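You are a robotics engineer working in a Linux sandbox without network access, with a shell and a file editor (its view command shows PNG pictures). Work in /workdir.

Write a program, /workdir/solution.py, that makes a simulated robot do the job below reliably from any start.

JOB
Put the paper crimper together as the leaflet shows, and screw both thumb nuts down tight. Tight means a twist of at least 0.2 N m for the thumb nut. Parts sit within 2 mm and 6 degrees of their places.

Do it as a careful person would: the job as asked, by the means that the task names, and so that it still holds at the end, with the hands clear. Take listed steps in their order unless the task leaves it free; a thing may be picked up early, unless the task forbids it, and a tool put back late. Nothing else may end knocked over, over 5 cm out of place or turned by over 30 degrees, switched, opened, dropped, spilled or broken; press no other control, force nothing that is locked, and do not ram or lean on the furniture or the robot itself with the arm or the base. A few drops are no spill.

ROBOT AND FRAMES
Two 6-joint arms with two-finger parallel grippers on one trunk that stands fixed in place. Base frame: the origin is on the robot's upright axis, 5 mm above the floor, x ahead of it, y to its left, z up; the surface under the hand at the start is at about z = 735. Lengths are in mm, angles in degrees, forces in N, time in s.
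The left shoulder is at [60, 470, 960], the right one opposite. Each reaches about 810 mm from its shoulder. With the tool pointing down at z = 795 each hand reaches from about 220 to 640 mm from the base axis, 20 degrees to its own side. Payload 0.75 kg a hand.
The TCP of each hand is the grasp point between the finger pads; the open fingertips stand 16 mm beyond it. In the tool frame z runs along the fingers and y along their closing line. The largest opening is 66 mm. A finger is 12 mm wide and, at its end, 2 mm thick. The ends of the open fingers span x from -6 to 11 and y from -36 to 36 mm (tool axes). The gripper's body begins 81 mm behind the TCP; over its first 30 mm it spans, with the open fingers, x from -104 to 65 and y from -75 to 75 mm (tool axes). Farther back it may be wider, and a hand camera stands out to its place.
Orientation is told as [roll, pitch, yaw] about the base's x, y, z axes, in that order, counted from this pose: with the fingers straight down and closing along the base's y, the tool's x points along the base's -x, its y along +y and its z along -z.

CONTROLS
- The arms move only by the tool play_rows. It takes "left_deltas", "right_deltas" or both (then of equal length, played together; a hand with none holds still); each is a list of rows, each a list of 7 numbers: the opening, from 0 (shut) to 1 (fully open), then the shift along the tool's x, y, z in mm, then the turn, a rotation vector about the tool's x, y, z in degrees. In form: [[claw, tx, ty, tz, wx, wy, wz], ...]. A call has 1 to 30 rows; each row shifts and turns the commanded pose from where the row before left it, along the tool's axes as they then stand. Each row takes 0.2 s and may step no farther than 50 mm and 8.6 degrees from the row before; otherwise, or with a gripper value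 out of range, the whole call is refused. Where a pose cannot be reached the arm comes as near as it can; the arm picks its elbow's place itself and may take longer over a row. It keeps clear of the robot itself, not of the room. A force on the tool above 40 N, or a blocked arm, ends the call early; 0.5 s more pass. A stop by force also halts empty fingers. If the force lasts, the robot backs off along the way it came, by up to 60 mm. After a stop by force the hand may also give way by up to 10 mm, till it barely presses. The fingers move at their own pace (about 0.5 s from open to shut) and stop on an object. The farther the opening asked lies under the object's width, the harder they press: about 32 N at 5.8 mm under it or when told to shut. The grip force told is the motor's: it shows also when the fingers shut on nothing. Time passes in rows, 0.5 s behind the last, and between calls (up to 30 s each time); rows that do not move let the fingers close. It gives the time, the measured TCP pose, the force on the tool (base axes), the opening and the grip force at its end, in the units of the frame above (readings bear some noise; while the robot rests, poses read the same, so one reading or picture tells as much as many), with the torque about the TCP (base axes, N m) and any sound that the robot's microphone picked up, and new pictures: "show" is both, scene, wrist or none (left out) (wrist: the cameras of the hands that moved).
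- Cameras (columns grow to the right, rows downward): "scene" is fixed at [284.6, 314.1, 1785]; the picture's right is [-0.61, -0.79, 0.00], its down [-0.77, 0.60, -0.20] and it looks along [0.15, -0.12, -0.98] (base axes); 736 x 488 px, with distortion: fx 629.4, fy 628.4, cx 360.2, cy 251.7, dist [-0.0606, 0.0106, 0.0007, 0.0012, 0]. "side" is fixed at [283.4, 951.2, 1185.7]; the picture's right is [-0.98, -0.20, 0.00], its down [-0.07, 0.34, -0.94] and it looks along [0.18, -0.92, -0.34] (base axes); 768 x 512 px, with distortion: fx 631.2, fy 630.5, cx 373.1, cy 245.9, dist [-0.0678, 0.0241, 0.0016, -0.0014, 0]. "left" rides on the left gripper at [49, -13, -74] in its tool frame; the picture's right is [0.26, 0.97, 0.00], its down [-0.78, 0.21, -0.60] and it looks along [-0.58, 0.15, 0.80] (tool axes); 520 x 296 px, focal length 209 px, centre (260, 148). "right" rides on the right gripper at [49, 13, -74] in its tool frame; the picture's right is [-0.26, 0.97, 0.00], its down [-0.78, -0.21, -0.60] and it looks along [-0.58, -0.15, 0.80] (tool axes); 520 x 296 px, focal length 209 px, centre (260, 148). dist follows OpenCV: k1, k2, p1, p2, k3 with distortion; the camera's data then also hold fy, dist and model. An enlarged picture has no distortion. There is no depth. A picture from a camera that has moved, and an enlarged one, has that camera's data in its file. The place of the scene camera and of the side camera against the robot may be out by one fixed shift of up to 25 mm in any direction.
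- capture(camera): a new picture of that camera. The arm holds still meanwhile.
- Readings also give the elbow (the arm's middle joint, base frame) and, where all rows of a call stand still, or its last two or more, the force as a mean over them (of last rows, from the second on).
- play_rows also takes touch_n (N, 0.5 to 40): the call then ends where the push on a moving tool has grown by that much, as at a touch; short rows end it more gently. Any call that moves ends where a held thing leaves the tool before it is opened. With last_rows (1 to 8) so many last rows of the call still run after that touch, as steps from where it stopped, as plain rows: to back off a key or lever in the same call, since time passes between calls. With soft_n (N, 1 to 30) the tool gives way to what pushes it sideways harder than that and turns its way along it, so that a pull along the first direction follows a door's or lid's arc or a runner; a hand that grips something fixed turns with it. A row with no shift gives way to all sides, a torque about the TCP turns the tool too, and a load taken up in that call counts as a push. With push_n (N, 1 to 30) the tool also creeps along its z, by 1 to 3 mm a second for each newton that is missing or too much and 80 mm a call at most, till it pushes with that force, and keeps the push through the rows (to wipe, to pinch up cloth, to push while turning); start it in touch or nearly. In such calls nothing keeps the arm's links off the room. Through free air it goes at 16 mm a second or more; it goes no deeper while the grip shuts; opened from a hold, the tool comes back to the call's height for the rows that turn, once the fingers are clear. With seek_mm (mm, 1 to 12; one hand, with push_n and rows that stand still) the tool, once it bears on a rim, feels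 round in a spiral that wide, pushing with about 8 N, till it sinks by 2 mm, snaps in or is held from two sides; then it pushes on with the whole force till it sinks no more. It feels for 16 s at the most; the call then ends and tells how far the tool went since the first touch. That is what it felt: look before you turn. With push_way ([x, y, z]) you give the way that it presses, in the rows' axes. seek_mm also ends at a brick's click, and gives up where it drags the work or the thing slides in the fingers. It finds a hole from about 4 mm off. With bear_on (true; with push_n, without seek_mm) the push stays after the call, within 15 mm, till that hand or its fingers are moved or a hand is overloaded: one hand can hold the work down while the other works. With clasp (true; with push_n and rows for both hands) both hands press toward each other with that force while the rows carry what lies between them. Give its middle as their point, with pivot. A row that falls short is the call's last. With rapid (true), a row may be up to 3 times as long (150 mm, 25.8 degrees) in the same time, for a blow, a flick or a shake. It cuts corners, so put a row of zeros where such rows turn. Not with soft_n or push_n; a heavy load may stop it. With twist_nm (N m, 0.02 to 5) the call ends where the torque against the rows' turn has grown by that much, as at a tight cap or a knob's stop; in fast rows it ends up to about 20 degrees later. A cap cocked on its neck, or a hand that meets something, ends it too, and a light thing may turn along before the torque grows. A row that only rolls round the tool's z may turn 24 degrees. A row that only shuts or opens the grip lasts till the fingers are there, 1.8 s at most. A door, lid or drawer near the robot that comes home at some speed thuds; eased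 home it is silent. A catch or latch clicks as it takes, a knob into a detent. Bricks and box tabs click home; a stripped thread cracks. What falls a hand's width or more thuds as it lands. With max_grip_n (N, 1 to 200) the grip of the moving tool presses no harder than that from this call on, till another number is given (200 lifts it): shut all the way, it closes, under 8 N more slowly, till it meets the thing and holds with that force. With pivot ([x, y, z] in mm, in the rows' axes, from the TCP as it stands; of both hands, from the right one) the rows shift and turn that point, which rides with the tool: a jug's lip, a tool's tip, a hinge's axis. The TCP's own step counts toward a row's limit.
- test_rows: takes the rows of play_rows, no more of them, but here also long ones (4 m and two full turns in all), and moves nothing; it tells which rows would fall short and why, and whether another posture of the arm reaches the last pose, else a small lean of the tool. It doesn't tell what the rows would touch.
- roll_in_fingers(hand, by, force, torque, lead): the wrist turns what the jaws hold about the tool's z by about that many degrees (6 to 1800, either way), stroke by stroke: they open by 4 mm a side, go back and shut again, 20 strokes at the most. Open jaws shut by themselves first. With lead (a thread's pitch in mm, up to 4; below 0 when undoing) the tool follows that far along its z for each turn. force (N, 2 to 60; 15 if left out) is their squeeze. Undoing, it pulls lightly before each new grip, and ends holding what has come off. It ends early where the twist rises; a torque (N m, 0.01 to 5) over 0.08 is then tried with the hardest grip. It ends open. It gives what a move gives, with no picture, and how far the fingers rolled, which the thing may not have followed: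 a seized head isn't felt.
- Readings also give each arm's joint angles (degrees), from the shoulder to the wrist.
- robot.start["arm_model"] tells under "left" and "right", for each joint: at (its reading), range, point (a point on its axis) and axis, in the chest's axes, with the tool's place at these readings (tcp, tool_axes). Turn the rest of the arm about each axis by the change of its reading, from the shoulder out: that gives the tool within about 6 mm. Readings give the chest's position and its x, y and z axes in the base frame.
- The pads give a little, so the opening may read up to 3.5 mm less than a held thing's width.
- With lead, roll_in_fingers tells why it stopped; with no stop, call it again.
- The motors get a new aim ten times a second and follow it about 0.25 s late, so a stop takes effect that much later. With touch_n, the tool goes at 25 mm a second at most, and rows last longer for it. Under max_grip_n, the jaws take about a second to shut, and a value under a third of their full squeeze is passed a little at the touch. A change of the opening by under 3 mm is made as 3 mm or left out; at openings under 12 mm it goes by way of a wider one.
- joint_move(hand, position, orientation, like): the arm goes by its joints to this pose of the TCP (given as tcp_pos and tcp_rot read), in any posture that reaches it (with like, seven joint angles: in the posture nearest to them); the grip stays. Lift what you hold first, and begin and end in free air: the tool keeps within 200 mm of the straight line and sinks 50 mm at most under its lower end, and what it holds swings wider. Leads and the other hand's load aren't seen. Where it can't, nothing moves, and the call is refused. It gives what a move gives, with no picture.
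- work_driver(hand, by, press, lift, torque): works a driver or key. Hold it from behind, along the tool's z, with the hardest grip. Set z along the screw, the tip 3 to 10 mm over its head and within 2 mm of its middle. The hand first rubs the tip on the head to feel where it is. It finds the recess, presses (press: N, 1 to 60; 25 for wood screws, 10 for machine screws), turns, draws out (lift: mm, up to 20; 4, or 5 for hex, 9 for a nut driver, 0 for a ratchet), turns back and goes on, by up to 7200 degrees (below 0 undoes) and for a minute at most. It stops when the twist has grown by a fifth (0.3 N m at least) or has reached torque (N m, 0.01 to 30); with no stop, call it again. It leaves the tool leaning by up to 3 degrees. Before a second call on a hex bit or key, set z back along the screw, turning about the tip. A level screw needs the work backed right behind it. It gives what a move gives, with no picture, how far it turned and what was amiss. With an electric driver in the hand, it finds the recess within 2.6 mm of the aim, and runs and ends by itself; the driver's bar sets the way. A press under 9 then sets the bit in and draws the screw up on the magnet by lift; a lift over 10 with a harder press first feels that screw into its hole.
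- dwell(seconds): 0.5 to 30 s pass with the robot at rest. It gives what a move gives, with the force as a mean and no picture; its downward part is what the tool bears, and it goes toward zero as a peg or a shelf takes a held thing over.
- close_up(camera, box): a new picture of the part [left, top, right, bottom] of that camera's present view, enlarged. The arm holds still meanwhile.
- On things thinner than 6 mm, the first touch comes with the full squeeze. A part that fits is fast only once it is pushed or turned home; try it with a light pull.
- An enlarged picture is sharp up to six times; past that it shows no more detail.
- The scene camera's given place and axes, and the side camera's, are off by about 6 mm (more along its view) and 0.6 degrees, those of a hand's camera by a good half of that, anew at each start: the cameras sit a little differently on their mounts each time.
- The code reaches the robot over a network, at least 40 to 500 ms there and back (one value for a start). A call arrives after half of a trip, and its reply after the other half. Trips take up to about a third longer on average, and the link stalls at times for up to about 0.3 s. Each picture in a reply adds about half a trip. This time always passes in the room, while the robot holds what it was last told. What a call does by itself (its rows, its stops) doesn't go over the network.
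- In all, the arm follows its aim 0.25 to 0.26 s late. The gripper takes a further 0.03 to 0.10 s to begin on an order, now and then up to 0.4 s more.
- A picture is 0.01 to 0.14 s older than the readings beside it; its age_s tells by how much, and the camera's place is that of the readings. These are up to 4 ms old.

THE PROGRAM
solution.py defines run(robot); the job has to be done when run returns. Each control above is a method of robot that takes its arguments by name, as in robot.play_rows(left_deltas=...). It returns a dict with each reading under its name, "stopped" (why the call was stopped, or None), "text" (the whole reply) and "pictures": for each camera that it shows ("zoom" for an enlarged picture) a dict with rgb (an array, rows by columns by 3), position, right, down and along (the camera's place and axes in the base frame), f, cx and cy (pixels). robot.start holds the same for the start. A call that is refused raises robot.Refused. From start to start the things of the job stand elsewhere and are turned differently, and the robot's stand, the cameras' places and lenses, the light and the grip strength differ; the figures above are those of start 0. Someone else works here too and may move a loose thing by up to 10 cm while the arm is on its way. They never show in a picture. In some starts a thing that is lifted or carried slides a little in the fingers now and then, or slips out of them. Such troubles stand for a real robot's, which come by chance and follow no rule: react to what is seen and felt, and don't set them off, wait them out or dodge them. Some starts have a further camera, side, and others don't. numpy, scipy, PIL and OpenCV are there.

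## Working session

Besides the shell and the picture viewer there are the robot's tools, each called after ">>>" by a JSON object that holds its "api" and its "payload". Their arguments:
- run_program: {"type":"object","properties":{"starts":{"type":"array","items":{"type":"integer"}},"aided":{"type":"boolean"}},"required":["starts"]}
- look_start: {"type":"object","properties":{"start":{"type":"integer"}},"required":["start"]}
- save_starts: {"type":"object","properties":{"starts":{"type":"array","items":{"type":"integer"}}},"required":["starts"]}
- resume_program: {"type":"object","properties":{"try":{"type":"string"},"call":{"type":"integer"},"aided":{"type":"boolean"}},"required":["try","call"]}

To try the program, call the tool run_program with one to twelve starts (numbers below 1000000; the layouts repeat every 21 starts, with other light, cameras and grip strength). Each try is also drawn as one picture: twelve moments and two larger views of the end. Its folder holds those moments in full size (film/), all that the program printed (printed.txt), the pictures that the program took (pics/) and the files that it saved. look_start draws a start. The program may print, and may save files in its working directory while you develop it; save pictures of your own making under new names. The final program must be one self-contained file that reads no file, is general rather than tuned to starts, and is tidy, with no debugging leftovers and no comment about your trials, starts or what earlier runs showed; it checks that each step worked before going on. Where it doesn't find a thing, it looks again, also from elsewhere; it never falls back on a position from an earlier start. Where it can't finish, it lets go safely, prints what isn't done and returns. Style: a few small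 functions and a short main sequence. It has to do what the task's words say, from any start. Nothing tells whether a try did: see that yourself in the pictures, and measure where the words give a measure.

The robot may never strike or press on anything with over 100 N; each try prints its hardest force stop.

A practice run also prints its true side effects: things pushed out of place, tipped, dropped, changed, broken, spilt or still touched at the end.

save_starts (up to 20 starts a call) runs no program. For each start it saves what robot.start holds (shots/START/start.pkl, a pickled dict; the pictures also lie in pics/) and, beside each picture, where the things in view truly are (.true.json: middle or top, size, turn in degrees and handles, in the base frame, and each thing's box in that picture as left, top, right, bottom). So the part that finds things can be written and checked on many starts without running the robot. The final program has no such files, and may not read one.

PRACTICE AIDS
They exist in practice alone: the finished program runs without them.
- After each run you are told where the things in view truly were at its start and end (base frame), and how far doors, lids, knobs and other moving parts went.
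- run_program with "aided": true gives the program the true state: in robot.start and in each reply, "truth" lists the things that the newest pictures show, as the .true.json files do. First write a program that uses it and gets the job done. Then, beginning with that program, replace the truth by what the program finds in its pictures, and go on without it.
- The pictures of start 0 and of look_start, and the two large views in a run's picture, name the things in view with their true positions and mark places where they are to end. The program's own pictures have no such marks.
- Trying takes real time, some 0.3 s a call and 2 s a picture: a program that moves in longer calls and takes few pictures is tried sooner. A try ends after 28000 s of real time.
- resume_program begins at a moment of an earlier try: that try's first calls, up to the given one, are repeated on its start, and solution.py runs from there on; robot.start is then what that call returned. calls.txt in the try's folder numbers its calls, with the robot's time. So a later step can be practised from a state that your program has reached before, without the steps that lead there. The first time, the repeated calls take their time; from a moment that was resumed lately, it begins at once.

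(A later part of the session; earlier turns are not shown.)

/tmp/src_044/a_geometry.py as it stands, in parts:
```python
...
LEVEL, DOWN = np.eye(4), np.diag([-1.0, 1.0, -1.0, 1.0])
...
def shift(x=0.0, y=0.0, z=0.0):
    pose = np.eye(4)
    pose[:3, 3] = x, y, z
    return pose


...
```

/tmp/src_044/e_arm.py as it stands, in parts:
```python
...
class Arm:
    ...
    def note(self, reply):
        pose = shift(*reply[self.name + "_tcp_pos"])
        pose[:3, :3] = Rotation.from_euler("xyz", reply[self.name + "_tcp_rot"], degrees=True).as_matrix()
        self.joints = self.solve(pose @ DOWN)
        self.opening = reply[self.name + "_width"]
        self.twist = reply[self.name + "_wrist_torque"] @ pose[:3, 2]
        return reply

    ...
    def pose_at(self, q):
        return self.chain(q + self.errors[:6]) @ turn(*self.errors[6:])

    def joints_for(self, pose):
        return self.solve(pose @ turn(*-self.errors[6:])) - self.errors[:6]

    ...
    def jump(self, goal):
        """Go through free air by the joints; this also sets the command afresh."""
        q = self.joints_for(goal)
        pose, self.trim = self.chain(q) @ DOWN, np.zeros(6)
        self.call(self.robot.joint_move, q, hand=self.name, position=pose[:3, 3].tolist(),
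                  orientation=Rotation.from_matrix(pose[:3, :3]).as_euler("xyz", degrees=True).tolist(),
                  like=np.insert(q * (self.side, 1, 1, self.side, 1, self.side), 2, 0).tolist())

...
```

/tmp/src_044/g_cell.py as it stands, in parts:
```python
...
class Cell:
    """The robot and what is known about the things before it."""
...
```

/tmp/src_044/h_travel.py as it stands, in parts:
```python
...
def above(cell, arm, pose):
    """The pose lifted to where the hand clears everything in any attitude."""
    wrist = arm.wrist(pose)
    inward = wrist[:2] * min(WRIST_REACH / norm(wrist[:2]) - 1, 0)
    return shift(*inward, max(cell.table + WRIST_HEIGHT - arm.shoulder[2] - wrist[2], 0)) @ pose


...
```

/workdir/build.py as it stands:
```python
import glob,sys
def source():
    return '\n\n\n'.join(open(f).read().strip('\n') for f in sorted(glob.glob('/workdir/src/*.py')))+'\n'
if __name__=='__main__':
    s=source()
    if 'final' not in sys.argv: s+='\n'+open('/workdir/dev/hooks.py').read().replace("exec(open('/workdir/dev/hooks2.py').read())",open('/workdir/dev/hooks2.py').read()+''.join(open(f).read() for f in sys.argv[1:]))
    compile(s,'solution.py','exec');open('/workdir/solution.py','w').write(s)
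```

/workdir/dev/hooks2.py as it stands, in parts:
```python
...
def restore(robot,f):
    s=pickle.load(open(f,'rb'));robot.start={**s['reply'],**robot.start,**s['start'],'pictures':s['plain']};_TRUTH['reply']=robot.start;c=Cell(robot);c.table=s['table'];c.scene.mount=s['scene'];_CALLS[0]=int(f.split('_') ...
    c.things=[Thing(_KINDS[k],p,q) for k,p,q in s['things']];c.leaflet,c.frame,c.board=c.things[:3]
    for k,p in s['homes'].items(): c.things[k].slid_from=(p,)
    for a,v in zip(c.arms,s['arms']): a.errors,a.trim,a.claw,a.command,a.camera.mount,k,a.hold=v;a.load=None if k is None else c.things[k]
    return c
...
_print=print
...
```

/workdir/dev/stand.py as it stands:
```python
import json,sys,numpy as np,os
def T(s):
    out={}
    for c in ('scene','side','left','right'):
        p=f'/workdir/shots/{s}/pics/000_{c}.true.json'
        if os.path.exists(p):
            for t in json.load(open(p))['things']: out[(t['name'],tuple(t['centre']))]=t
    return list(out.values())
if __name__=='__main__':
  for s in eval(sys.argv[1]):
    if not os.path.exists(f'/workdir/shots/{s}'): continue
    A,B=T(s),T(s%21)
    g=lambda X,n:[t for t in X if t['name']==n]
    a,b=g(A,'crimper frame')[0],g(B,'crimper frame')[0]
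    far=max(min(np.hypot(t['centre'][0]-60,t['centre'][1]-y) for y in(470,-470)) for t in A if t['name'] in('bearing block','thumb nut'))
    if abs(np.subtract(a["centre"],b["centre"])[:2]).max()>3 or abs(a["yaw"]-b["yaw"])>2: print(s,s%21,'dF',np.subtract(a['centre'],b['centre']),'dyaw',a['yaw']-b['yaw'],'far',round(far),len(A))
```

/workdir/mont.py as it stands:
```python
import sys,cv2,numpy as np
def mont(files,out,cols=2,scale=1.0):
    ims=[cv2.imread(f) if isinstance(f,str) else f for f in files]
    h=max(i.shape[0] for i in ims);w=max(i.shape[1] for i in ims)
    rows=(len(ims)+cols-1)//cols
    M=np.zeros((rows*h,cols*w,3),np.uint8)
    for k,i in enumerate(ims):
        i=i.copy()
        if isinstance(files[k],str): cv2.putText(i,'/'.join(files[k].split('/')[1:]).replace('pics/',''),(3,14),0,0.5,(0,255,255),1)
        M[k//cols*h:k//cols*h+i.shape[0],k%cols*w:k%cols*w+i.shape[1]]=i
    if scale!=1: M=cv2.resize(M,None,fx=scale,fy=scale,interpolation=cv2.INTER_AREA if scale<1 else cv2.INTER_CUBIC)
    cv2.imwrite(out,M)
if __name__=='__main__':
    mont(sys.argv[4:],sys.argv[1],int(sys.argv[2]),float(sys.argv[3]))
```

```bash
cd /workdir && cat src/d_vision.py src/k_assembly.py src/z_main.py
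```

```text
# ---------------------------------------------------------------- pictures and edge fitting

class View:
    """A picture without distortion and the pose of its camera."""

    def __init__(self, picture, pose):
        self.rgb, self.pose, self.f = picture["rgb"], pose, picture["f"]
        self.centre = np.array([picture["cx"], picture["cy"]]) - 0.5
        self.size = np.array(self.rgb.shape[1::-1])
        self.slopes = {}

    def project(self, points):
        local = apply(inv(self.pose), points)
        return self.centre + self.f * local[..., :2] / np.maximum(local[..., 2:], 1.0)

    def contains(self, pixels, margin=3):
        return ((pixels > margin) & (pixels < self.size - 1 - margin)).all(-1)

    def contrast(self, pixels, normals, blur, shiny):
        """The relative change of colour across the normals at rows of pixels; on shiny things, mostly of hue."""
        if (blur, shiny) not in self.slopes:
            smooth = cv2.GaussianBlur(self.rgb.astype(np.float32), (0, 0), blur)
            if shiny:
                grey = smooth.mean(2, keepdims=True) + 12
                smooth = 30 * ((smooth + 12) / grey) ** 2 * grey ** 0.3
            level = cv2.GaussianBlur(smooth, (0, 0), 4 * blur + 4) + 25
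            self.slopes[blur, shiny] = [cv2.Sobel(smooth, -1, *order) * (0.3 * (blur + 0.5)) / level
                                        for order in ((1, 0), (0, 1))]
        gx, gy = (cv2.remap(g, pixels.astype(np.float32), None, cv2.INTER_LINEAR) for g in self.slopes[blur, shiny])
        nx, ny = normals.T[:, :, None, None].astype(np.float32)
        return np.maximum(norm(gx * nx + gy * ny, axis=-1) - norm(gx * ny - gy * nx, axis=-1), 0)


def outline(view, shape, pose, blockers=(), most=500):
    """The shape's visible edge points, with their pixels and their normals in the picture."""
    eye = view.pose[:3, 3]
    points, tangents = shape.edges_seen(apply(inv(pose), eye))
    world = apply(pose, points)
    pixels = view.project(world)
    keep = view.contains(pixels)
    for other, other_pose in blockers:
        keep[keep] = ~other.hides(apply(inv(other_pose), world[keep]), apply(inv(other_pose), eye))
    index = np.flatnonzero(keep)
    index = index[np.linspace(0, len(index) - 1, min(most, len(index))).astype(int)]
    along = unit(view.project(apply(pose, points[index] + 0.1 * tangents[index])) - pixels[index])
    return points[index], pixels[index], along[:, ::-1] * (1, -1)


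def share_in_view(view, shape, pose, blockers):
    whole = len(shape.edges_seen(apply(inv(pose), view.pose[:3, 3]))[0])
    return len(outline(view, shape, pose, blockers, whole)[0]) / max(whole, 1)


def nearest_edges(view, pixels, normals, reach, shiny):
    """For each pixel, the offset along its normal to the likeliest edge, and that edge's weight."""
    blur = 0.8 if reach < 8 else 1.6
    offsets = np.linspace(-reach - 1, reach + 1, 2 * int((reach + 1) / (0.6 * blur)) + 1)
    profile = view.contrast(pixels[:, None] + offsets[:, None] * normals[:, None], normals, blur, shiny)
    before, peak, after = profile[:, :-2], profile[:, 1:-1], profile[:, 2:]
    weight = peak ** 2 / (peak ** 2 + 0.05 ** 2) * ((peak >= before) & (peak > after))
    top = np.arange(len(pixels)), (weight * peak ** 0.3 * np.exp(-(offsets[1:-1] / reach) ** 2)).argmax(1)
    beside = (after - before)[top] / (2 * (2 * peak - before - after)[top] + 1e-9)
    return offsets[1:-1][top[1]] + np.clip(beside, -0.5, 0.5) * (offsets[1] - offsets[0]), weight[top]


def edge_terms(view, shape, pose, blockers, reach):
    """Linear equations for a small step of the pose that brings its edges onto those of the picture."""
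    points, pixels, normals = outline(view, shape, pose, blockers)
    if len(points) < 8:
        return np.zeros((0, 6)), np.zeros(0), np.zeros(0)
    relative = inv(view.pose) @ pose
    local = apply(relative, points)
    pull = np.c_[normals, -(normals * local[:, :2]).sum(1) / local[:, 2]] * view.f / local[:, 2:]
    pull = pull @ relative[:3, :3]
    return np.c_[pull, np.radians(np.cross(points, pull))], *nearest_edges(view, pixels, normals, reach, shape.shiny)


def fit(view, shape, guess, blockers=(), reaches=(12, 8, 5, 3, 2, 2), slack=(10, 10), plane=LEVEL):
    """Refine a pose that may be off by slack (mm, degrees). Gives it with the share of its edges found.

    Reflections would lead the fit of a shiny shape astray, so that one only moves in the given plane.
    """
    pose, score = guess, 0.0
    freedom = np.repeat(slack, 3) * ((1, 1, 0.001, 0.001, 0.001, 1) if shape.shiny else 1)
    scaled = np.kron(np.eye(2), (inv(plane) @ guess)[:3, :3]) / freedom[:, None]
    prior = scaled.T @ scaled
    grain = max(1.0, shape.rough * view.f / norm((guess - view.pose)[:3, 3]))
    for reach in np.add(reaches, 2 * grain - 2):
        slope, offset, weight = edge_terms(view, shape, pose, blockers, reach)
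        if len(offset) < 20:
            return guess, 0.0
        step, drift = np.zeros(6), to_step(inv(guess) @ pose)
        for spread in reach * np.array([0.8, 0.5, 0.35, 0.25, 0.25]):
            trust = weight / (1 + ((offset - slope @ step) / spread) ** 2) ** 2 / (2 * reach) ** 2
            step = np.linalg.solve(slope.T * trust @ slope + prior, slope.T * trust @ offset - prior @ drift)
        pose = pose @ from_step(step)
        score = np.mean(weight * np.exp(-((offset - slope @ step) / grain) ** 2 / 2))
    return pose, score


def slide(view, shape, pose, span, blockers=(), plane=LEVEL):
    """Shift a pose in a plane, by span mm at most, to where its edges match best."""
    points, pixels, normals = outline(view, shape, pose, blockers, most=120)
    if len(points) < 8:
        return pose, 0.0
    axes = plane[:3, :2].T
    rates = np.stack([view.project(apply(pose, points) + axis) - pixels for axis in axes], axis=1)
    scale = norm(rates, axis=2).mean(0).max()
    line = np.linspace(-span, span, 2 * int(min(span * scale / 2.5, 20)) + 3)
    moves = np.array(list(product(line, line)))
    contrast = view.contrast(pixels[:, None] + moves @ rates, normals, 1.6 if span * scale < 60 else 3.0, shape.shiny)
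    likeness = (contrast / (contrast + 0.08)).mean(0)
    return shift(*moves[likeness.argmax()] @ axes) @ pose, likeness.max()


def best(scored, count=1):
    return sorted(scored, key=lambda item: -item[1])[:count]


def fullest(view, shape, fits, blockers):
    """The fit that accounts for the most edges: an attitude that shows few of them gets a good score too cheaply."""
    return max(fits, key=lambda each: (each[1] - 0.35) * len(outline(view, shape, each[0], blockers, np.inf)[0]))


def match(view, shape, guesses, span, blockers=(), slack=(10, 10), plane=LEVEL):
    """The best fit from several rough poses."""
    rough = best((slide(view, shape, guess, span, blockers, plane) for guess in guesses), 3 + len(guesses) // 6)
    fits = [fit(view, shape, pose, blockers, (16, 12, 8, 5, 3, 2, 2), slack, plane) for pose, _ in rough]
    return fullest(view, shape, fits, blockers)


class Camera:
    """A fixed camera, or one that rides on an arm."""

    def __init__(self, robot, name, arm=None):
        self.robot, self.name, self.arm, self.plain = robot, name, arm, robot.start["pictures"][name]
        pose = shift(*self.plain["position"])
        axes = np.c_[self.plain["right"], self.plain["down"], self.plain["along"]]
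        pose[:3, :3] = Rotation.from_matrix(axes).as_matrix()
        self.mount = inv(arm.tool) @ pose if arm else pose

    @property
    def pose(self):
        return self.arm.tool @ self.mount if self.arm else self.mount

    @property
    def fingers(self):
        return fingers(self.arm.tool, self.arm.opening) if self.arm else []

    def look(self, points, margin=0.0):
        """An enlarged picture of the points, with margin mm around them."""
        whole = View(self.plain, self.pose)
        around = box((-margin, margin), (-margin, margin), [0]) @ whole.pose[:3, :3].T
        pixels = whole.project(np.reshape(points, (-1, 1, 3)) + around)
        low, high = (np.clip(edge(pixels, axis=(0, 1)), 0, whole.size) for edge in (np.min, np.max))
        size = whole.size * max(*(high - low) / whole.size, 1 / 6)
        corner = np.clip((low + high - size) / 2, 0, whole.size - size)
        reply = self.robot.close_up(camera=self.name, box=np.r_[corner, corner + size].round().astype(int).tolist())
        return View(reply["pictures"]["zoom"], whole.pose)
# ---------------------------------------------------------------- putting parts in

# Toward the shoulder and across. The arm gives way outward when it presses down, so it aims a little short.
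AIMS = [(0.6, 0), (1.4, 0), (0.8, 0.8), (0.8, -0.8), (2.1, 0), (-0.2, 0)]


def sight_frame(cell, arm):
    cell.frame.pose = sight(cell, arm, cell.frame, [cell.frame.pose], 12)


def peek_at_frame(cell, arm, over):
    """The plate hides the frame, so look at it from beside the pose over it."""
    def edges_in_view(tool):
        view = View(arm.camera.plain, tool @ arm.camera.mount)
        return share_in_view(view, FRAME, cell.frame.pose, fingers(tool, arm.opening) + [(PLATE, tool @ arm.hold)])

    tools = [shift(*aside) @ over for aside in ring(55, 0, sides=12)]
    tool, _ = best((tool, edges_in_view(tool) * arm.reaches(over, tool)) for tool in tools)[0]
    arm.line(tool)
    sight_frame(cell, arm)
    arm.line(over)


def insert(cell, part, move):
    """Line the held part up over its place and lower it in. Where it catches, lift it and aim a little aside."""
    arm, frame, entry = move.arm, cell.frame, part.kind.entry
    bottom = THREAD if part.kind is A_NUT else 2
    inward = turn(z=heading(arm.shoulder - frame.pose[:3, 3]))[:2, :2]

    def tool(height, aim=(0, 0)):
        return shift(*inward @ aim) @ frame.pose @ shift(z=height) @ move.target @ inv(arm.hold)

    def held():
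        return shift(*-move.target[:3, 3]) @ inv(frame.pose) @ arm.tool @ arm.hold

    def lowered(aim):
        heights = [*np.arange(entry - 5, bottom + 3, -8), bottom]
        for height, goal in [(height, tool(height, aim)) for height in heights]:
            arm.line(goal, pace=3)
            if height > entry - 20:
                check_hold(cell, arm)
            if held()[2, 3] > min(height + 7, entry - 2) or angle(held()[:3, 0], move.target[:3, 0]) > 7:
                break
        return held()[2, 3] < min(bottom + 5, entry - 3)

    check_hold(cell, arm, 5)
    travel(cell, arm, tool(entry + 22))
    for aim in AIMS:
        check_hold(cell, arm, 5)
        arm.line(tool(entry + 12))
        if part.kind is A_PLATE:
            peek_at_frame(cell, arm, tool(entry + 12))
        else:
            sight_frame(cell, arm)
        check_hold(cell, arm)
        settle(arm, tool(entry + 2, aim), 0.8)
        if lowered(aim):
            return
        arm.line(shift(z=entry + 12 - held()[2, 3]) @ arm.tool, pace=5)
    raise Trouble(f"the {part.kind.name} does not go in")


def check_seat(cell, arm, part, seat):
    """Count a part as fitted if it is seen in its place; a nut, anywhere on its thread."""
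    thread = THREAD * (part.kind is A_NUT)
    part.pose = sight(cell, arm, part, [cell.frame.pose @ shift(z=thread / 2) @ seat], 5, in_doubt=True)
    off = shift(*-seat[:3, 3]) @ inv(cell.frame.pose) @ part.pose @ inv(placed(seat, np.zeros(3)))
    if norm(off[:2, 3]) > 3.5 or off[2, 3] > thread + 2.5 or angle(off[:3, 2], UP) > 6:
        raise Trouble(f"the {part.kind.name} does not sit in its place")
    part.seat = seat
    if part.kind is A_PLATE:
        cell.frame.kind = A_CLOSED_FRAME
        cell.things.remove(part)
    return part


# ---------------------------------------------------------------- screwing a nut down

NUT_IN_PADS = TIP - 5 * UP
SNUG, TIGHT, AMPLE = 0.18, 0.27, 0.36       # N m at the wrist, whose own friction takes up to 0.06


def swivel(arm, start, begin, end):
    """Turn the tool clockwise about the nut in its pads, from one angle past a pose to another."""
    angles = np.linspace(begin, end, int(abs(end - begin) / 7) + 2)[1:]
    arm.follow([start @ shift(*NUT_IN_PADS) @ turn(z=each) @ shift(*-NUT_IN_PADS) for each in angles])


def stroke(arm, step, most, enough, count):
    """Turn the nut step by step till the twist is enough, then open and turn back.

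    Gives the hardest twist that was felt, as a mean over count steps.
    """
    start, readings, twist, turned = arm.tool, [], 0.0, 0
    while turned < most and twist < enough:
        swivel(arm, start, turned, turned + step)
        turned += step
        readings.append(arm.twist)
        twist = max(twist, sum(readings[-count:]) / count)
    arm.grip(40)
    swivel(arm, start, turned, 0)
    return twist


def wound_back(arm, nut):
    """The pose from which a stroke begins."""
    tool = placed(DOWN, nut.pose[:3, 3])
    return tool @ turn(z=-160 - arm.joints_for(tool)[5]) @ shift(*-NUT_IN_PADS)


def grip_nut(cell, arm, nut):
    """Close the fingers with the nut in the middle of the pads, lest it roll out of them."""
    for _ in range(5):
        nut.pose = sight(cell, arm, nut, [nut.pose], 5)
        if norm((wound_back(arm, nut) - arm.tool)[:3, 3] * (1, 1, 0.6)) < 1:
            break
        arm.come_again(wound_back(arm, nut))
    arm.grip(0)
    if arm.opening < 21:
        raise Trouble("the fingers missed the thumb nut")


def screw_down(cell, nut):
    """Run a nut down in long strokes till it is snug, then tighten it till two short, slow ones have felt it tight."""
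    arm, twist, felt_tight = cell.left, 0.0, 0
    travel(cell, arm, shift(z=20) @ wound_back(arm, nut))
    nut.pose = sight(cell, arm, nut, [nut.pose], 10)
    arm.grip(40)
    for _ in range(16):
        grip_nut(cell, arm, nut)
        if twist < SNUG:
            twist = stroke(arm, 20, 320, SNUG, 1)
        else:
            twist = stroke(arm, 3, 48, AMPLE, 3)
            felt_tight += twist >= TIGHT
        if felt_tight == 2:
            break
    else:
        raise Trouble("the thumb nut does not get tight")
    release(arm)
    if (inv(cell.frame.pose @ nut.seat) @ sight(cell, arm, nut, [nut.pose], 5))[2, 3] > 0.6 * THREAD:
        raise Trouble("the thumb nut is tight, but not down on the plate")
    print(f"A thumb nut is down, with {twist:.2f} N m at the wrist.")
# ---------------------------------------------------------------- the job

TRIES = 8


def survey(cell):
    """Find all loose things afresh."""
    park(cell, *cell.arms)
    for thing in cell.things:
        if thing.seat is None:
            thing.pose = None
    search(cell, cell.scene)
    look_around(cell, cell.frame, cell.board, cell.leaflet)
    if cell.frame.pose is None:
        raise Trouble("the frame is not to be seen")


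def look_around(cell, *wanted):
    """Search the bench with the hands' cameras while any of some things is missing."""
    for x, y in product((310, 440, 570, 680), (170, 0, 340, -170, -340)):
        arm = cell.left if y > 0 else cell.right
        if any(thing.pose is None for thing in wanted):
            for tool in islice(viewpoints(cell, arm, np.array([x, y, cell.table]), 330), 1):
                travel(cell, arm, tool)
                search(cell, arm.camera)


def nearest(cell, kind, place):
    look_around(cell, *cell.loose(kind))
    if not (found := [part for part in cell.loose(kind) if part.pose is not None]):
        raise Trouble(f"no {kind.name} is to be seen")
    return min(found, key=lambda part: norm((part.pose - place)[:3, 3]))


def get_ready(cell):
    park(cell, cell.right, cell.left)
    for arm in cell.arms:
        calibrate_camera(arm)
    survey(cell)
    marks = [cell.frame, nearest(cell, A_PLATE, LEVEL)]
    calibrate_arms(cell, marks)
    park(cell, *cell.arms)
    calibrate_scene(cell, marks)
    survey(cell)


def draw_near(cell):
    """Slide the frame and the board to where the arms can work on them, a few times at the most."""
    for thing, awkwardness in ((cell.frame, frame_awkwardness), (cell.board, board_awkwardness)):
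        if thing.pose is not None and len(thing.slid_from) < 4:
            if (way := handiest_way(cell, thing, awkwardness)) is not None:
                thing.slid_from += (thing.pose,)
                drag(cell, thing, way)
                survey(cell)


def fit_part(cell, kind, seat):
    """Put a part in its place, by way of the table if it has to change hands or be turned over."""
    for part in cell.loose(kind):
        if part.pose is None or norm((part.pose - cell.frame.pose @ seat)[:2, 3]) < 25:
            with suppress(Trouble):
                return check_seat(cell, examine(cell, cell.frame), part, seat)
    draw_near(cell)
    part = nearest(cell, kind, cell.frame.pose @ seat)
    for _ in range(7):
        examine(cell, part)
        move = plan(cell, part, seat)
        pick(cell, part, move)
        if move.final:
            insert(cell, part, move)
            release(move.arm)
            return check_seat(cell, move.arm, part, move.target)
        set_down(cell, part, move)
    raise Trouble(f"the {kind.name} cannot be brought into a good grip")


def fasten(cell, seat):
    """Put a nut on a stud and screw it down. One that an earlier attempt has left there is checked afresh."""
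    for part in cell.things:
        if part.seat is not None and np.allclose(part.seat[:3, 3], seat[:3, 3]):
            part.seat = part.pose = None
    screw_down(cell, fit_part(cell, A_NUT, seat))


def tidy_up(cell):
    board = cell.board
    if board.slid_from and board.pose is not None:
        back = (board.slid_from[0] - board.pose)[:2, 3]
        if norm(back) > 35:
            drag(cell, board, shift(*back - 15 * unit(back)))


def recover(cell):
    """After a mishap, get the hands clear and empty, and see where everything is now."""
    for arm in cell.arms:
        if arm.opening < 7:
            arm.load = None
        if arm.claw < 1 and not arm.load:
            release(arm)
    survey(cell)
    for arm in cell.arms:
        if arm.load:
            set_down(cell, arm.load, way_to_let_go(cell, arm))


def persist(cell, step, *details):
    """Whether a step worked within a few tries."""
    for again in range(TRIES):
        try:
            if again:
                recover(cell)
            step(cell, *details)
            return True
        except Trouble as trouble:
            print("Trouble:", trouble)
    return False


JOB = {
    "find the parts": (get_ready,),
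    "fit the drive roller": (fit_part, A_DRIVE_ROLLER, shift(z=47)),
    "fit the upper roller": (fit_part, AN_UPPER_ROLLER, shift(z=77)),
    "fit the first bearing block": (fit_part, A_BLOCK, shift(40, 0, 90)),
    "fit the second bearing block": (fit_part, A_BLOCK, shift(-40, 0, 90)),
    "fit the top plate": (fit_part, A_PLATE, shift(z=102)),
    "screw the first thumb nut down": (fasten, shift(*STUDS[0], 114)),
    "screw the second thumb nut down": (fasten, shift(*STUDS[1], 114)),
    "put the parts board back": (tidy_up,),
}


def run(robot):
    cell, to_do = Cell(robot), list(JOB)
    while to_do and persist(cell, *JOB[to_do[0]]):
        to_do.pop(0)
    with suppress(Trouble):
        recover(cell)
    print("Not done: " + ", ".join(to_do) if to_do else "The crimper is assembled and both thumb nuts are tight.")
```

```bash
cd /workdir && cat dev/x_scr.py && cat dev/lib.py && cat dev/ed.py && cat dev/sh.sh && grep -n "no way there" runs/045_*/log.txt | cut -c1-260 | head -30
```

```text
# dev only: scatter the small parts before the job
def scramble(cell):
    rng=np.random.default_rng(int(abs(cell.robot.start['left_tcp_pos'][0])*1000+len(_DONE)))
    while len(_DONE)<4:
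        P=[p for p in cell.lying() if p.kind.small and all(norm(p.pose[:2,3]-d)>45 for d in _DONE)]
        if not P: break
        part=P[0];_DONE.append(np.zeros(2));examine(cell,part)
        picks=pickups(cell,part,part.pose,cell.arms,part.kind.grips,40)
        if not picks: _DONE[-1]=part.pose[:2,3];continue
        for _ in range(3000):
            m=picks[rng.integers(len(picks))];xy=rng.uniform((245,-340),(690,240))
            if min(a.beyond(np.r_[xy,0],690) for a in cell.arms)>0: continue
            z=cell.table+(30 if BOARD.depth(np.r_[apply(inv(cell.board.pose),(*xy,0))[:2],4])>-12 else 22)
            for _ in range(30):
                tool=turn(z=rng.uniform(0,360))@DOWN@turn(y=rng.uniform(-45,45));target=placed(tool@m.grip.hold,np.r_[xy,z])
                if effort(cell,m.arm,target@inv(m.grip.hold))<np.inf: break
            else: continue
            if min(gap([(part.kind.shape,shift(z=h)@target)],cell.solids(part,cell.board)) for h in(0,-12))>6 and gap([(part.kind.shape,target)],cell.solids(part))>3 and tightness(cell,target,m.grip,part)<3: break
        else: _DONE[-1]=part.pose[:2,3];continue
        _DONE[-1]=xy;m.target=target;pick(cell,part,m);set_down(cell,part,m)
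    survey(cell);say('SCRAMBLED')
_DONE=[]
JOB={'find the parts':JOB['find the parts'],'scramble':(scramble,),**JOB}
import sys,pickle,glob,json,time
sys.path.insert(0,'/workdir')
for _f in sorted(glob.glob('/workdir/src/*.py')): exec(compile(open(_f).read(),_f,'exec'))
from mont import mont
np.set_printoptions(precision=2,suppress=True,linewidth=160)
def draw(view,items,blockers=(),zoom=1,text=''):
    im=cv2.resize(view.rgb[:,:,::-1],None,fx=zoom,fy=zoom,interpolation=cv2.INTER_CUBIC).copy()
    for k,(shape,pose) in enumerate(items):
        _,px,_=outline(view,shape,pose,blockers,most=900)
        for u,v in (px+.5)*zoom-.5: im[int(round(v)),int(round(u))]=[(0,0,255),(255,0,255),(0,255,255),(255,255,0)][k%4]
    cv2.putText(im,text,(3,14),0,.5,(0,255,255))
    return im
def camera_pose(p):
    pose=shift(*p['position']);pose[:3,:3]=Rotation.from_matrix(np.c_[p['right'],p['down'],p['along']]).as_matrix();return pose
import os
def load(f):
    d=pickle.load(open(f,'rb'));d['view']=View(dict(rgb=cv2.imread(os.path.dirname(f)+'/../'+d['file'])[:,:,::-1].copy(),f=d['f'],cx=d['c'][0],cy=d['c'][1]),d['cam'])
    d['name']=d['shape'];d['shape']=eval(d['shape']);d['blockers']=[(eval(s),p) for s,p in d['blockers']];return d
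def card(d,pose=None,text='',w=390):
    pose=d['pose'] if pose is None else pose;v=d['view'];px=v.project(apply(pose,d['shape'].corners));lo,hi=np.clip(px.min(0),0,v.size),np.clip(px.max(0),0,v.size)
    z=float(np.clip(min(w/(hi[0]-lo[0]+40),w*.66/(hi[1]-lo[1]+30)),.3,3));h=int(w*.66)
    im=cv2.warpAffine(v.rgb[:,:,::-1],np.c_[np.eye(2)*z,(w/2,h/2)-z*(lo+hi)/2],(w,h),flags=cv2.INTER_LINEAR)
    for u,y in (outline(v,d['shape'],pose,d['blockers'],most=600)[1]-(lo+hi)/2)*z+(w/2,h/2):
        if 0<=u<w-1 and 0<=y<h-1: im[int(round(y)),int(round(u))]=(255,0,255) if d['name'] in('NUT','DRIVE_ROLLER','BOARD') else (0,0,255)
    cv2.rectangle(im,(0,0),(w,14),0,-1);cv2.putText(im,text,(2,11),0,.4,(0,255,255));return im
def state(f):
    s=pickle.load(open('/workdir/runs/'+f+'.pkl','rb'))
    class R: start={**s['reply'],**s['start'],'pictures':s['plain']}
    c=Cell(R);c.table=s['table'];c.scene.mount=s['scene']
    c.things=[Thing(globals()[k],p,q) for k,p,q in s['things']];c.leaflet,c.frame,c.board=c.things[:3]
    for k,p in s['homes'].items(): c.things[k].slid_from=(p,)
    for a,v in zip(c.arms,s['arms']): a.errors,a.trim,a.claw,a.command,a.camera.mount,k,a.hold=v;a.load=None if k is None else c.things[k]
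    return c
import re
def sub(f,a,b):
    p='/workdir/'+f;s=open(p).read();assert s.count(a)==1,(f,s.count(a),a[:60]);open(p,'w').write(s.replace(a,b))
def put(f,code):
    """replace the def/class blocks of the same names (top level or methods)"""
    p='/workdir/'+f;s=open(p).read();code=code.strip('\n');ind=re.match(' *',code).group()
    for blk in re.split(r'\n+(?=%s(?:def|class) )'%ind,code):
        name=re.match(r' *(def|class) (\w+)',blk).group(2)
        m=re.search(r'^%s(def|class) %s\b.*\n(?:(?:%s .*)?\n)*'%(ind,name,ind),s+'\n',re.M)
        if m: old=m.group().rstrip('\n');s=s.replace(old,blk.rstrip('\n'));last=blk.rstrip('\n')
        else: s=s.replace(last,last+('\n\n' if ind else '\n\n\n')+blk.rstrip('\n')) if 'last' in dir() else s.rstrip('\n')+('\n\n' if ind else '\n\n\n')+blk.rstrip('\n')+'\n';last=blk.rstrip('\n')
    open(p,'w').write(s)
def drop(f,name,ind=''):
    p='/workdir/'+f;s=open(p).read();m=re.search(r'^%s(def|class) %s\b.*\n(?:(?:%s .*)?\n)*'%(ind,name,ind),s,re.M);open(p,'w').write(s.replace(m.group(),''))
# usage: bash dev/sh.sh RUN_startS from to [width]
awk -F'[][]' -v a=$2 -v b=$3 '$2>=a && $2<=b' /workdir/runs/$1/log.txt | grep -v '^\[[0-9]*\]    ' | sed -E 's/moved \[[^]]*\] HELD in frame/HELD/' | cut -c1-${4:-170}
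runs/045_start309/log.txt:31:[134] PRINT Trouble: the right arm cannot make a move: it found no way there; nothing moved
runs/045_start309/log.txt:57:[215] PRINT Trouble: the right arm cannot make a move: it found no way there; nothing moved
runs/045_start310/log.txt:37:[156] PRINT Trouble: the right arm cannot make a move: it found no way there; nothing moved
runs/045_start315/log.txt:49:[208] PRINT Trouble: the right arm cannot make a move: it found no way there; nothing moved
runs/045_start318/log.txt:43:[172] PRINT Trouble: the left arm cannot make a move: it found no way there; nothing moved
runs/045_start318/log.txt:45:[172] PRINT Trouble: the left arm cannot make a move: it found no way there; nothing moved
runs/045_start318/log.txt:47:[172] PRINT Trouble: the left arm cannot make a move: it found no way there; nothing moved
runs/045_start318/log.txt:49:[172] PRINT Trouble: the left arm cannot make a move: it found no way there; nothing moved
runs/045_start318/log.txt:51:[172] PRINT Trouble: the left arm cannot make a move: it found no way there; nothing moved
runs/045_start318/log.txt:53:[172] PRINT Trouble: the left arm cannot make a move: it found no way there; nothing moved
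runs/045_start318/log.txt:55:[172] PRINT Trouble: the left arm cannot make a move: it found no way there; nothing moved
runs/045_start318/log.txt:57:[172] PRINT Trouble: the left arm cannot make a move: it found no way there; nothing moved
runs/045_start321/log.txt:37:[163] PRINT Trouble: the right arm cannot make a move: it found no way there; nothing moved
```

```bash
cd /workdir && cat dev/hooks.py dev/hooks2.py | head -150
```

```text
# dev-only instrumentation, appended to the built program
import os,pickle,time as _time,sys
np.set_printoptions(precision=1,suppress=True,linewidth=170)
os.makedirs('dbg',exist_ok=True);_N=[0];_CALLS=[0];_TRUTH={};_LOG=open('log.txt','w')
def say(*a): print(f'[{_CALLS[0]}]',*a,file=_LOG,flush=True)
_NAMES={id(v):k for k,v in list(globals().items()) if isinstance(v,Shape)};_NAMES.update({id(v):f'FINGERS[{k}]' for k,v in FINGERS.items()})
def _dump(view,shape,guesses,span,blockers,slack,pose,score):
    _N[0]+=1;name=f'dbg/{_N[0]:03d}_{_NAMES.get(id(shape),"x")}'
    if not hasattr(view,'file'): view.file=name+'.jpg';cv2.imwrite(view.file,view.rgb[:,:,::-1],[1,95])
    pickle.dump(dict(file=view.file,f=view.f,c=view.centre+.5,cam=view.pose,shape=_NAMES.get(id(shape)),guesses=guesses,span=span,slack=slack,blockers=[(_NAMES.get(id(s)),p) for s,p in blockers],pose=pose,score=score,call=_CALLS[0],truth=_TRUTH.get("now"),by=sys._getframe(3).f_code.co_name+"<"+sys._getframe(4).f_code.co_name+"<"+getattr(sys._getframe(4).f_back,"f_code").co_name),open(name+'.pkl','wb'))
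_match=match
def match(view,shape,guesses,span,blockers=(),slack=(10,10),plane=LEVEL):
    r=_match(view,shape,guesses,span,blockers,slack,plane);_dump(view,shape,guesses,span,blockers,(slack,plane),*r);return r
class _Spy:
    def __init__(s,r): s._r=r;s.start=r.start;s.Refused=r.Refused;s._t(r.start)
    def _t(s,rep):
        if rep.get('truth'): _TRUTH['now']=rep['truth']
        if 'left_tcp_pos' in rep: _TRUTH['reply']=rep
    def __getattr__(s,n):
        def f(**k):
            rep=getattr(s._r,n)(**k);_CALLS[0]+=1;s._t(rep)
            if rep.get('stopped') or n=='roll_in_fingers' or 'sound' in rep['text'] or 'out of reach' in rep['text']: say(n,'STOP',rep.get('stopped'),'|',' / '.join(l for l in rep['text'].split('\n') if not l.startswith(('left_','right_','chest','time')))[:500])
            return rep
        return f
def desc(p): return f'{p[:3,3]} yaw {heading(p[:,0]):.1f} tilt {angle(p[:3,2],UP):.1f}'
def versus(thing,pose=None):
    pose=thing.pose if pose is None else pose
    if pose is None: return f'{thing.kind.name}: MISSING'
    c=apply(pose,np.mean(thing.kind.shape.bounds,axis=0));T=[t for t in _TRUTH.get('now',[]) if t['name'].endswith(thing.kind.name)]
    if not T: return f'{thing.kind.name}: {desc(pose)}'
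    t=min(T,key=lambda t:norm(c-t['centre']));return f"{thing.kind.name}: {desc(pose)} err {c-t['centre']} true yaw {t['yaw']} tilt {t['tilt']}"
_search=search
def search(cell,camera):
    t=_time.process_time();miss=[x for x in cell.things if x.pose is None];_search(cell,camera);say('search',camera.name,f'{_time.process_time()-t:.1f}s')
    for x in miss: say('  ',versus(x))
_cal=calibrate_scene
def calibrate_scene(cell,k):
    m=cell.scene.mount;_cal(cell,k);say('cal L',cell.left.errors,'R',cell.right.errors,'table',round(cell.table,1),'scene',to_step(inv(m)@cell.scene.mount))
exec(open('/workdir/dev/hooks2.py').read())
_run=run
def run(robot):
    try: _run(_Spy(robot))
    except BaseException:
        import traceback;say(traceback.format_exc()[-900:]);print('CRASH',repr(sys.exc_info()[1]))
    finally: say('cpu',round(_time.process_time(),1))
_CELL=[]
_sight=sight
def sight(cell,arm,thing,guesses,span,*a,**k):
    _CELL[:]=[cell]
    try: p=_sight(cell,arm,thing,guesses,span,*a,**k)
    except Trouble: say('  sight FAILED',thing.kind.name,'dbg',_N[0],f'{_LAST[0]:.2f}');raise
    by=sys._getframe(1).f_code.co_name;extra=''
    if thing is cell.frame and arm.load: extra=f'HELD in frame {to_step(inv(p)@arm.tool@arm.hold)} F {np.array(_TRUTH["reply"][arm.name+"_contact_force"])}'
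    elif thing is arm.load and norm((p-cell.frame.pose)[:2,3])<70: extra=f'HELD in frame {desc(inv(cell.frame.pose)@p)}'
    elif thing is not cell.frame and norm((p-cell.frame.pose)[:2,3])<60 and arm.load is None: extra=f'in frame {desc(inv(cell.frame.pose)@p)}'
    say(f'  {by} {thing.kind.name.split()[-1]} d{_N[0]} {_LAST[0]:.2f} moved {to_step(inv(guesses[0])@p)}',extra);return p
_LAST=[0];_match2=match
def match(*a,**k):
    r=_match2(*a,**k);_LAST[:]=[max(r[1],_LAST[0]) if _LAST[-1] is a[0] else r[1],a[0]];return r
def _wrap(name,note=lambda *a:''):
    f=globals()[name]
    def g(*a,**k):
        say(name.upper(),note(*a),'t',_TRUTH['reply']['time']);return f(*a,**k)
    globals()[name]=g
_wrap('pick',lambda c,p,m:f'{versus(p)} | {m.arm.name} lean {angle(-(p.pose@inv(m.grip.hold))[:3,2],UP):.0f} w {m.grip.width:.0f} cost {m.cost:.0f} final {m.final}')
_wrap('insert',lambda c,p,m:f'open {m.arm.opening} slip {to_step(inv(m.grip.hold)@m.arm.hold)}');_wrap('set_down',lambda c,p,m:desc(m.target))
_wrap('drag',lambda c,t,m:f'{t.kind.name} {m[:2,3]}');_wrap('recover')
_KINDS={k:v for k,v in globals().items() if isinstance(v,Kind)}
def checkpoint(cell):
    idx=lambda t:None if t is None else cell.things.index(t)
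    pickle.dump(dict(table=cell.table,scene=cell.scene.mount,plain={c.name:c.plain for c in (cell.scene,cell.left.camera,cell.right.camera)},start={k:cell.robot.start[k] for k in('arm_model','chest position')},things=[([k for k,v in _KINDS.items() if v is t.kind][0],t.pose,t.seat) for t in cell.things],homes={idx(t):t.slid_from[0] for t in cell.things if t.slid_from},
      arms=[(a.errors,a.trim,a.claw,a.command,a.camera.mount,idx(a.load),a.hold) for a in cell.arms],reply={k:v for k,v in _TRUTH['reply'].items() if k!='pictures'}),open(f'state_{_CALLS[0]}.pkl','wb'))
def restore(robot,f):
    s=pickle.load(open(f,'rb'));robot.start={**s['reply'],**robot.start,**s['start'],'pictures':s['plain']};_TRUTH['reply']=robot.start;c=Cell(robot);c.table=s['table'];c.scene.mount=s['scene'];_CALLS[0]=int(f.split('_')[-1][:-4])
    c.things=[Thing(_KINDS[k],p,q) for k,p,q in s['things']];c.leaflet,c.frame,c.board=c.things[:3]
    for k,p in s['homes'].items(): c.things[k].slid_from=(p,)
    for a,v in zip(c.arms,s['arms']): a.errors,a.trim,a.claw,a.command,a.camera.mount,k,a.hold=v;a.load=None if k is None else c.things[k]
    return c
_persist=persist
def persist(c,step,*d):
    checkpoint(c);say('STEP',step.__name__,getattr(d[0],'name','') if d else '','t',_TRUTH['reply']['time']);return _persist(c,step,*d)
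_TW=[];_swivel=swivel;_stroke=stroke
def swivel(arm,s,a,b):
    _swivel(arm,s,a,b)
    if b>a: _TW.append(int(round(100*arm.twist)));_TRUTH['grip']=_TRUTH['reply']['left_grasp_force']
def stroke(arm,step,*a):
    _TW.clear()
    try: return _stroke(arm,step,*a)
    finally: say('STROKE',step,*_TW,'grip',_TRUTH.get('grip'))
_print=print
def print(*a,**k):
    if 'file' in k: return _print(*a,**k)
    say('PRINT',*a);'Trouble' in str(a) or _print(' '.join(map(str,a))[:40])
```

```bash
cd /workdir && bash dev/sh.sh 045_start318 140 175 | head -30; tail -8 runs/045_start318/calls.txt | cut -c1-400; ls runs/045_start318; sed -n 130,138p runs/045_start309/calls.txt | cut -c1-300
```

```text
[142]   take_hold nut d77 0.83 moved [-0.1 -0.  -0.1  0.   0.2 -0.3] 
[146] SET_DOWN [430.5 -64.2 759.9] yaw -96.2 tilt 34.8 t 251.5
[150]   check_hold nut d79 0.83 moved [ 0.2  0.1  0.  -0.3  0.2 -0. ] 
[159]   examine block d81 0.82 moved [-0.3 -0.4  1.  -0.1 -0.1  0.5] 
[159] PICK bearing block: [593.1 115.9 746.9] yaw 1.7 tilt 0.2 | left lean 35 w 20 cost 22 final False t 280.7
[163]   take_hold block d82 0.83 moved [-1.1  0.9 -1.3  0.4 -0.4 -0.2] 
[166]   take_hold block d83 0.83 moved [-0.1 -0.4  0.   0.1 -0.  -0.1] 
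[171] SET_DOWN [374.1 239.2 751.9] yaw 144.7 tilt 0.9 t 310.3
[172] PRINT Trouble: the left arm cannot make a move: it found no way there; nothing moved
[172] RECOVER  t 313.6
[172] PRINT Trouble: the left arm cannot make a move: it found no way there; nothing moved
[172] RECOVER  t 313.6
[172] PRINT Trouble: the left arm cannot make a move: it found no way there; nothing moved
[172] RECOVER  t 313.6
[172] PRINT Trouble: the left arm cannot make a move: it found no way there; nothing moved
[172] RECOVER  t 313.6
[172] PRINT Trouble: the left arm cannot make a move: it found no way there; nothing moved
[172] RECOVER  t 313.6
[172] PRINT Trouble: the left arm cannot make a move: it found no way there; nothing moved
[172] RECOVER  t 313.6
[172] PRINT Trouble: the left arm cannot make a move: it found no way there; nothing moved
[172] RECOVER  t 313.6
[172] PRINT Trouble: the left arm cannot make a move: it found no way there; nothing moved
[172] RECOVER  t 313.6
[172] PRINT Not done: scramble, fit the drive roller, fit the upper roller, fit the first bearing block, fit the second bearing block, fit the top plate, screw the first 
[172] cpu 54.0
165 297.5 s play_rows
166 297.9 s close_up
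167 300.4 s play_rows
168 302.8 s play_rows
169 305.3 s play_rows
170 307.2 s play_rows
171 310.3 s play_rows
172 313.6 s play_rows
calls.txt
dbg
film
film.png
log.txt
pics
printed.txt
solution.py
state_0.pkl
state_107.pkl
130 173.4 s play_rows
131 175.7 s play_rows
132 177.4 s play_rows
133 180.4 s play_rows
134 183.1 s play_rows
135 185.7 s joint_move
136 185.9 s close_up
137 186.6 s close_up
138 187.1 s close_up
```

```bash
cd /workdir && cat > dev/x_jm.py <<'E'
def _run(robot):
    cell=Cell(robot) if 'arm_model' in robot.start and 'scene' in robot.start.get('pictures',{}) else restore(robot,'/workdir/runs/045_start318/state_107.pkl')
    arm=cell.left;arm.note(robot.start);arm.claw=0
    _print('joints',arm.joints,robot.start['left_joint angles'],robot.start['left_tcp_pos'],robot.start['left_tcp_rot'],robot.start['right_tcp_pos'])
    place = above(cell, arm, shift(*arm.shoulder + (240, 45, 0)) @ DOWN)
    q0,q1=arm.joints,arm.joints_for(place);_print('to',q1)
    P=np.array([arm.pose_at(q0+(q1-q0)*s)[:3,3] for s in np.linspace(0,1,11)]);_print(P)
    for s in (1,.5,.25,.1):
        try: arm.jump(arm.pose_at(q0+(q1-q0)*s));_print('ok',s);break
        except Trouble as t: _print(s,t)
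E
python build.py dev/x_jm.py
```

```text
(no output)
```

>>> {"api": "resume_program", "payload": {"try": "045_start318", "call": 172}}

```text
start 318: the program ran to its end; ended at 314 s after 0 calls; force stops 0; side effects: crimp block0 is still touched; picture: runs/046_start318/film.png
truly, at the start (base frame, mm): crimper frame middle [489.0, 314.0, 791.0], turned -77.0 degrees; drive roller middle [544.0, 117.0, 764.0], turned 102.0 degrees; upper roller middle [478.0, 115.0, 764.0], turned -86.0 degrees; bearing block middle [591.0, 119.0, 748.0], turned -178.0 degrees; bearing block middle [561.0, -156.0, 740.0], turned -40.0 degrees; top plate middle [412.0, 97.0, 756.0], turned -79.0 degrees; thumb nut middle [439.0, -158.0, 740.0], turned 33.0 degrees; thumb nut middle [567.0, 22.0, 748.0], turned -113.0 degrees; crimper parts board middle [496.0, 47.0, 751.0], turned -79.0 degrees; crimper leaflet middle [745.0, 332.0, 864.0], turned -89.0 degrees
truly, at the end (base frame, mm): crimper frame middle [489.0, 314.0, 791.0], turned -77.0 degrees; drive roller middle [544.0, 117.0, 764.0], turned 91.0 degrees; upper roller middle [478.0, 115.0, 764.0], turned -169.0 degrees; bearing block middle [574.0, 126.0, 938.0], turned -179.0 degrees; bearing block middle [561.0, -156.0, 740.0], turned -40.0 degrees; top plate middle [412.0, 97.0, 756.0], turned -79.0 degrees; thumb nut middle [430.0, -49.0, 750.0], turned -23.0 degrees; thumb nut middle [399.0, -119.0, 740.0], turned -77.0 degrees; crimper parts board middle [496.0, 47.0, 751.0], turned -79.0 degrees; crimper leaflet middle [745.0, 332.0, 864.0], turned -89.0 degrees
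CRASH KeyError('scene')
```

```bash
cd /workdir && cat runs/046_start318/log.txt; sed -i 's/^def _run(robot):/def run(robot):/' dev/x_jm.py; python build.py dev/x_jm.py
```

```text
[0] Traceback (most recent call last):
  File "solution.py", line 1641, in run
    try: _run(_Spy(robot))
         ~~~~^^^^^^^^^^^^^
  File "solution.py", line 1535, in run
    cell, to_do = Cell(robot), list(JOB)
                  ~~~~^^^^^^^
  File "solution.py", line 672, in __init__
    self.robot, self.table, self.scene = robot, 735.0, Camera(robot, "scene")
                                                       ~~~~~~^^^^^^^^^^^^^^^^
  File "solution.py", line 395, in __init__
    self.robot, self.name, self.arm, self.plain = robot, name, arm, robot.start["pictures"][name]
                                                                    ~~~~~~~~~~~~~~~~~~~~~~~^^^^^^
KeyError: 'scene'

[0] PRINT CRASH KeyError('scene')
[0] cpu 1.4
```

>>> {"api": "resume_program", "payload": {"try": "045_start318", "call": 172}}

```text
start 318: the program ran to its end; ended at 316 s after 2 calls; force stops 0; side effects: crimp block0 is still touched; picture: runs/047_start318/film.png
truly, at the start (base frame, mm): crimper frame middle [489.0, 314.0, 791.0], turned -77.0 degrees; drive roller middle [544.0, 117.0, 764.0], turned 102.0 degrees; upper roller middle [478.0, 115.0, 764.0], turned -86.0 degrees; bearing block middle [591.0, 119.0, 748.0], turned -178.0 degrees; bearing block middle [561.0, -156.0, 740.0], turned -40.0 degrees; top plate middle [412.0, 97.0, 756.0], turned -79.0 degrees; thumb nut middle [439.0, -158.0, 740.0], turned 33.0 degrees; thumb nut middle [567.0, 22.0, 748.0], turned -113.0 degrees; crimper parts board middle [496.0, 47.0, 751.0], turned -79.0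 degrees; crimper leaflet middle [745.0, 332.0, 864.0], turned -89.0 degrees
truly, at the end (base frame, mm): crimper frame middle [489.0, 314.0, 791.0], turned -77.0 degrees; drive roller middle [544.0, 117.0, 764.0], turned 91.0 degrees; upper roller middle [478.0, 115.0, 764.0], turned -169.0 degrees; bearing block middle [491.0, 358.0, 953.0], turned 139.0 degrees; bearing block middle [561.0, -156.0, 740.0], turned -40.0 degrees; top plate middle [412.0, 97.0, 756.0], turned -79.0 degrees; thumb nut middle [430.0, -49.0, 750.0], turned -23.0 degrees; thumb nut middle [399.0, -119.0, 740.0], turned -77.0 degrees; crimper leaflet middle [745.0, 332.0, 864.0], turned -89.0 degrees; crimper parts board middle [496.0, 47.0, 751.0], turned -79.0 degrees
joints [ -21.3   45.4   47.   -35.6   75.8 -108.9] [21.2, 45.3, 0.0, 47.0, 35.7, 75.7, 108.7] [576.3, 148.2, 957.0] [2.6, 37.0, 93.8] [300.6, -469.8, 953.9]
to [ 12.1 -18.6 128.7  -3.6  71.1  10.6]
[[576.3 142.5 949. ]
 [574.3 190.3 960.7]
 [565.3 237.9 970.7]
 [549.5 284.4 978.6]
 [527.4 328.9 984.3]
 [499.5 370.4 987.4]
 [466.5 408.4 987.8]
 [429.2 442.3 985.4]
 [388.4 471.5 980. ]
 [345.1 495.8 971.6]
 [300.1 515.  960.1]]
1 the left arm cannot make a move: it found no way there; nothing moved
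ok 0.5
```

```bash
cd /workdir; grep -n "SET_DOWN\|SCRAMBLED\|PRINT\|STEP" runs/045_start317/log.txt | cut -c1-150 | head -40; ls runs/045_start317; cat dev/srch2.py; cat dev/cards.py
```

```text
1:[0] STEP get_ready  t 0.0
25:[117] STEP scramble  t 105.3
30:[132] SET_DOWN [ 398.9 -188.3  754.3] yaw 147.0 tilt 7.8 t 160.2
36:[158] SET_DOWN [ 351.  -326.3  754.3] yaw -95.2 tilt 24.2 t 214.7
42:[179] PRINT Trouble: the bearing block is not where it was expected
59:[229] SET_DOWN [341.5 -56.9 754.3] yaw 39.3 tilt 19.1 t 321.1
72:[271] SCRAMBLED
73:[271] STEP fit_part drive roller t 342.9
86:[310] STEP fit_part upper roller t 433.5
99:[346] STEP fit_part bearing block t 491.7
104:[365] SET_DOWN [295.   50.  740.3] yaw 180.0 tilt 0.0 t 531.9
118:[408] STEP fit_part bearing block t 604.0
131:[446] STEP fit_part top plate t 666.3
145:[488] STEP fasten  t 734.5
192:[593] SET_DOWN [295.  -10.  740.3] yaw 30.0 tilt 0.0 t 887.5
244:[846] PRINT A thumb nut is down, with 0.37 N m at the wrist.
245:[846] STEP fasten  t 1324.1
288:[934] PRINT Trouble: no thumb nut is to be seen
337:[1027] PRINT Trouble: no thumb nut is to be seen
386:[1121] PRINT Trouble: no thumb nut is to be seen
435:[1215] PRINT Trouble: no thumb nut is to be seen
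484:[1309] PRINT Trouble: no thumb nut is to be seen
533:[1403] PRINT Trouble: no thumb nut is to be seen
582:[1497] PRINT Trouble: no thumb nut is to be seen
631:[1591] PRINT Trouble: no thumb nut is to be seen
638:[1598] PRINT Not done: screw the second thumb nut down, put the parts board back
calls.txt
dbg
film
film.png
log.txt
pics
printed.txt
solution.py
state_0.pkl
state_117.pkl
state_271.pkl
state_310.pkl
state_346.pkl
state_408.pkl
state_446.pkl
state_488.pkl
state_846.pkl
from lib import *
from stand import T
from collections import Counter
LF=pickle.load(open('/tmp/leaf.pkl','rb'))
def leaf(n):
    f=lambda s:np.array([t for t in T(s) if t['name']=='crimper frame'][0]['centre'][:2])
    return np.median([LF[k][0][:2,3] for k in LF if k%21==n%21 and norm(f(k)-f(n))<5],axis=0)
def judge(n,r):
    o={}
    for name,p,m in r['things']:
        if p is None: v='-'
        elif name=='leaflet': v='' if norm(p[:2,3]-leaf(n))<45 else 'X'
        else: v='' if min([norm((m-q['centre'])[:2]) for q in T(n) if q['name'].endswith(name)],default=0)<42 else 'X'
        o[name]=''.join(sorted(o.get(name,'')+v))
    return o
if __name__=='__main__':
  A,B=(pickle.load(open(f'/tmp/srch_{k}.pkl','rb')) for k in sys.argv[1:3]);S=[n for n in A if n in B];C=[Counter(),Counter()]
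  for n in S:
    a,b=judge(n,A[n]),judge(n,B[n])
    for c,j in zip(C,(a,b)): c.update(k.split()[0]+x for k,v in j.items() for x in v)
    if a!=b or 'X' in str(b.values()): print(n,{k:(a[k],b[k]) for k in a if a[k]!=b[k] or 'X' in b[k]})
  print(len(S),[np.mean([X[n]['t'] for n in S]).round(1) for X in(A,B)]);[print(sorted(c.items())) for c in C]
from lib import *
ims=[]
for a in sys.argv[1:]:
    r,ns=a.split(':')
    for n in ns.split(','):
        d=load(glob.glob(f'/workdir/runs/{r}/dbg/{int(n):03d}_*.pkl')[0]);ims.append(card(d,text=f"{r[9:]} {n} {d['score']:.2f} {d['by']}",w=480))
while len(ims)%3: ims.append(ims[0]*0)
cv2.imwrite('/workdir/v/a.png',np.vstack([np.hstack(ims[k:k+3]) for k in range(0,len(ims),3)]))
```

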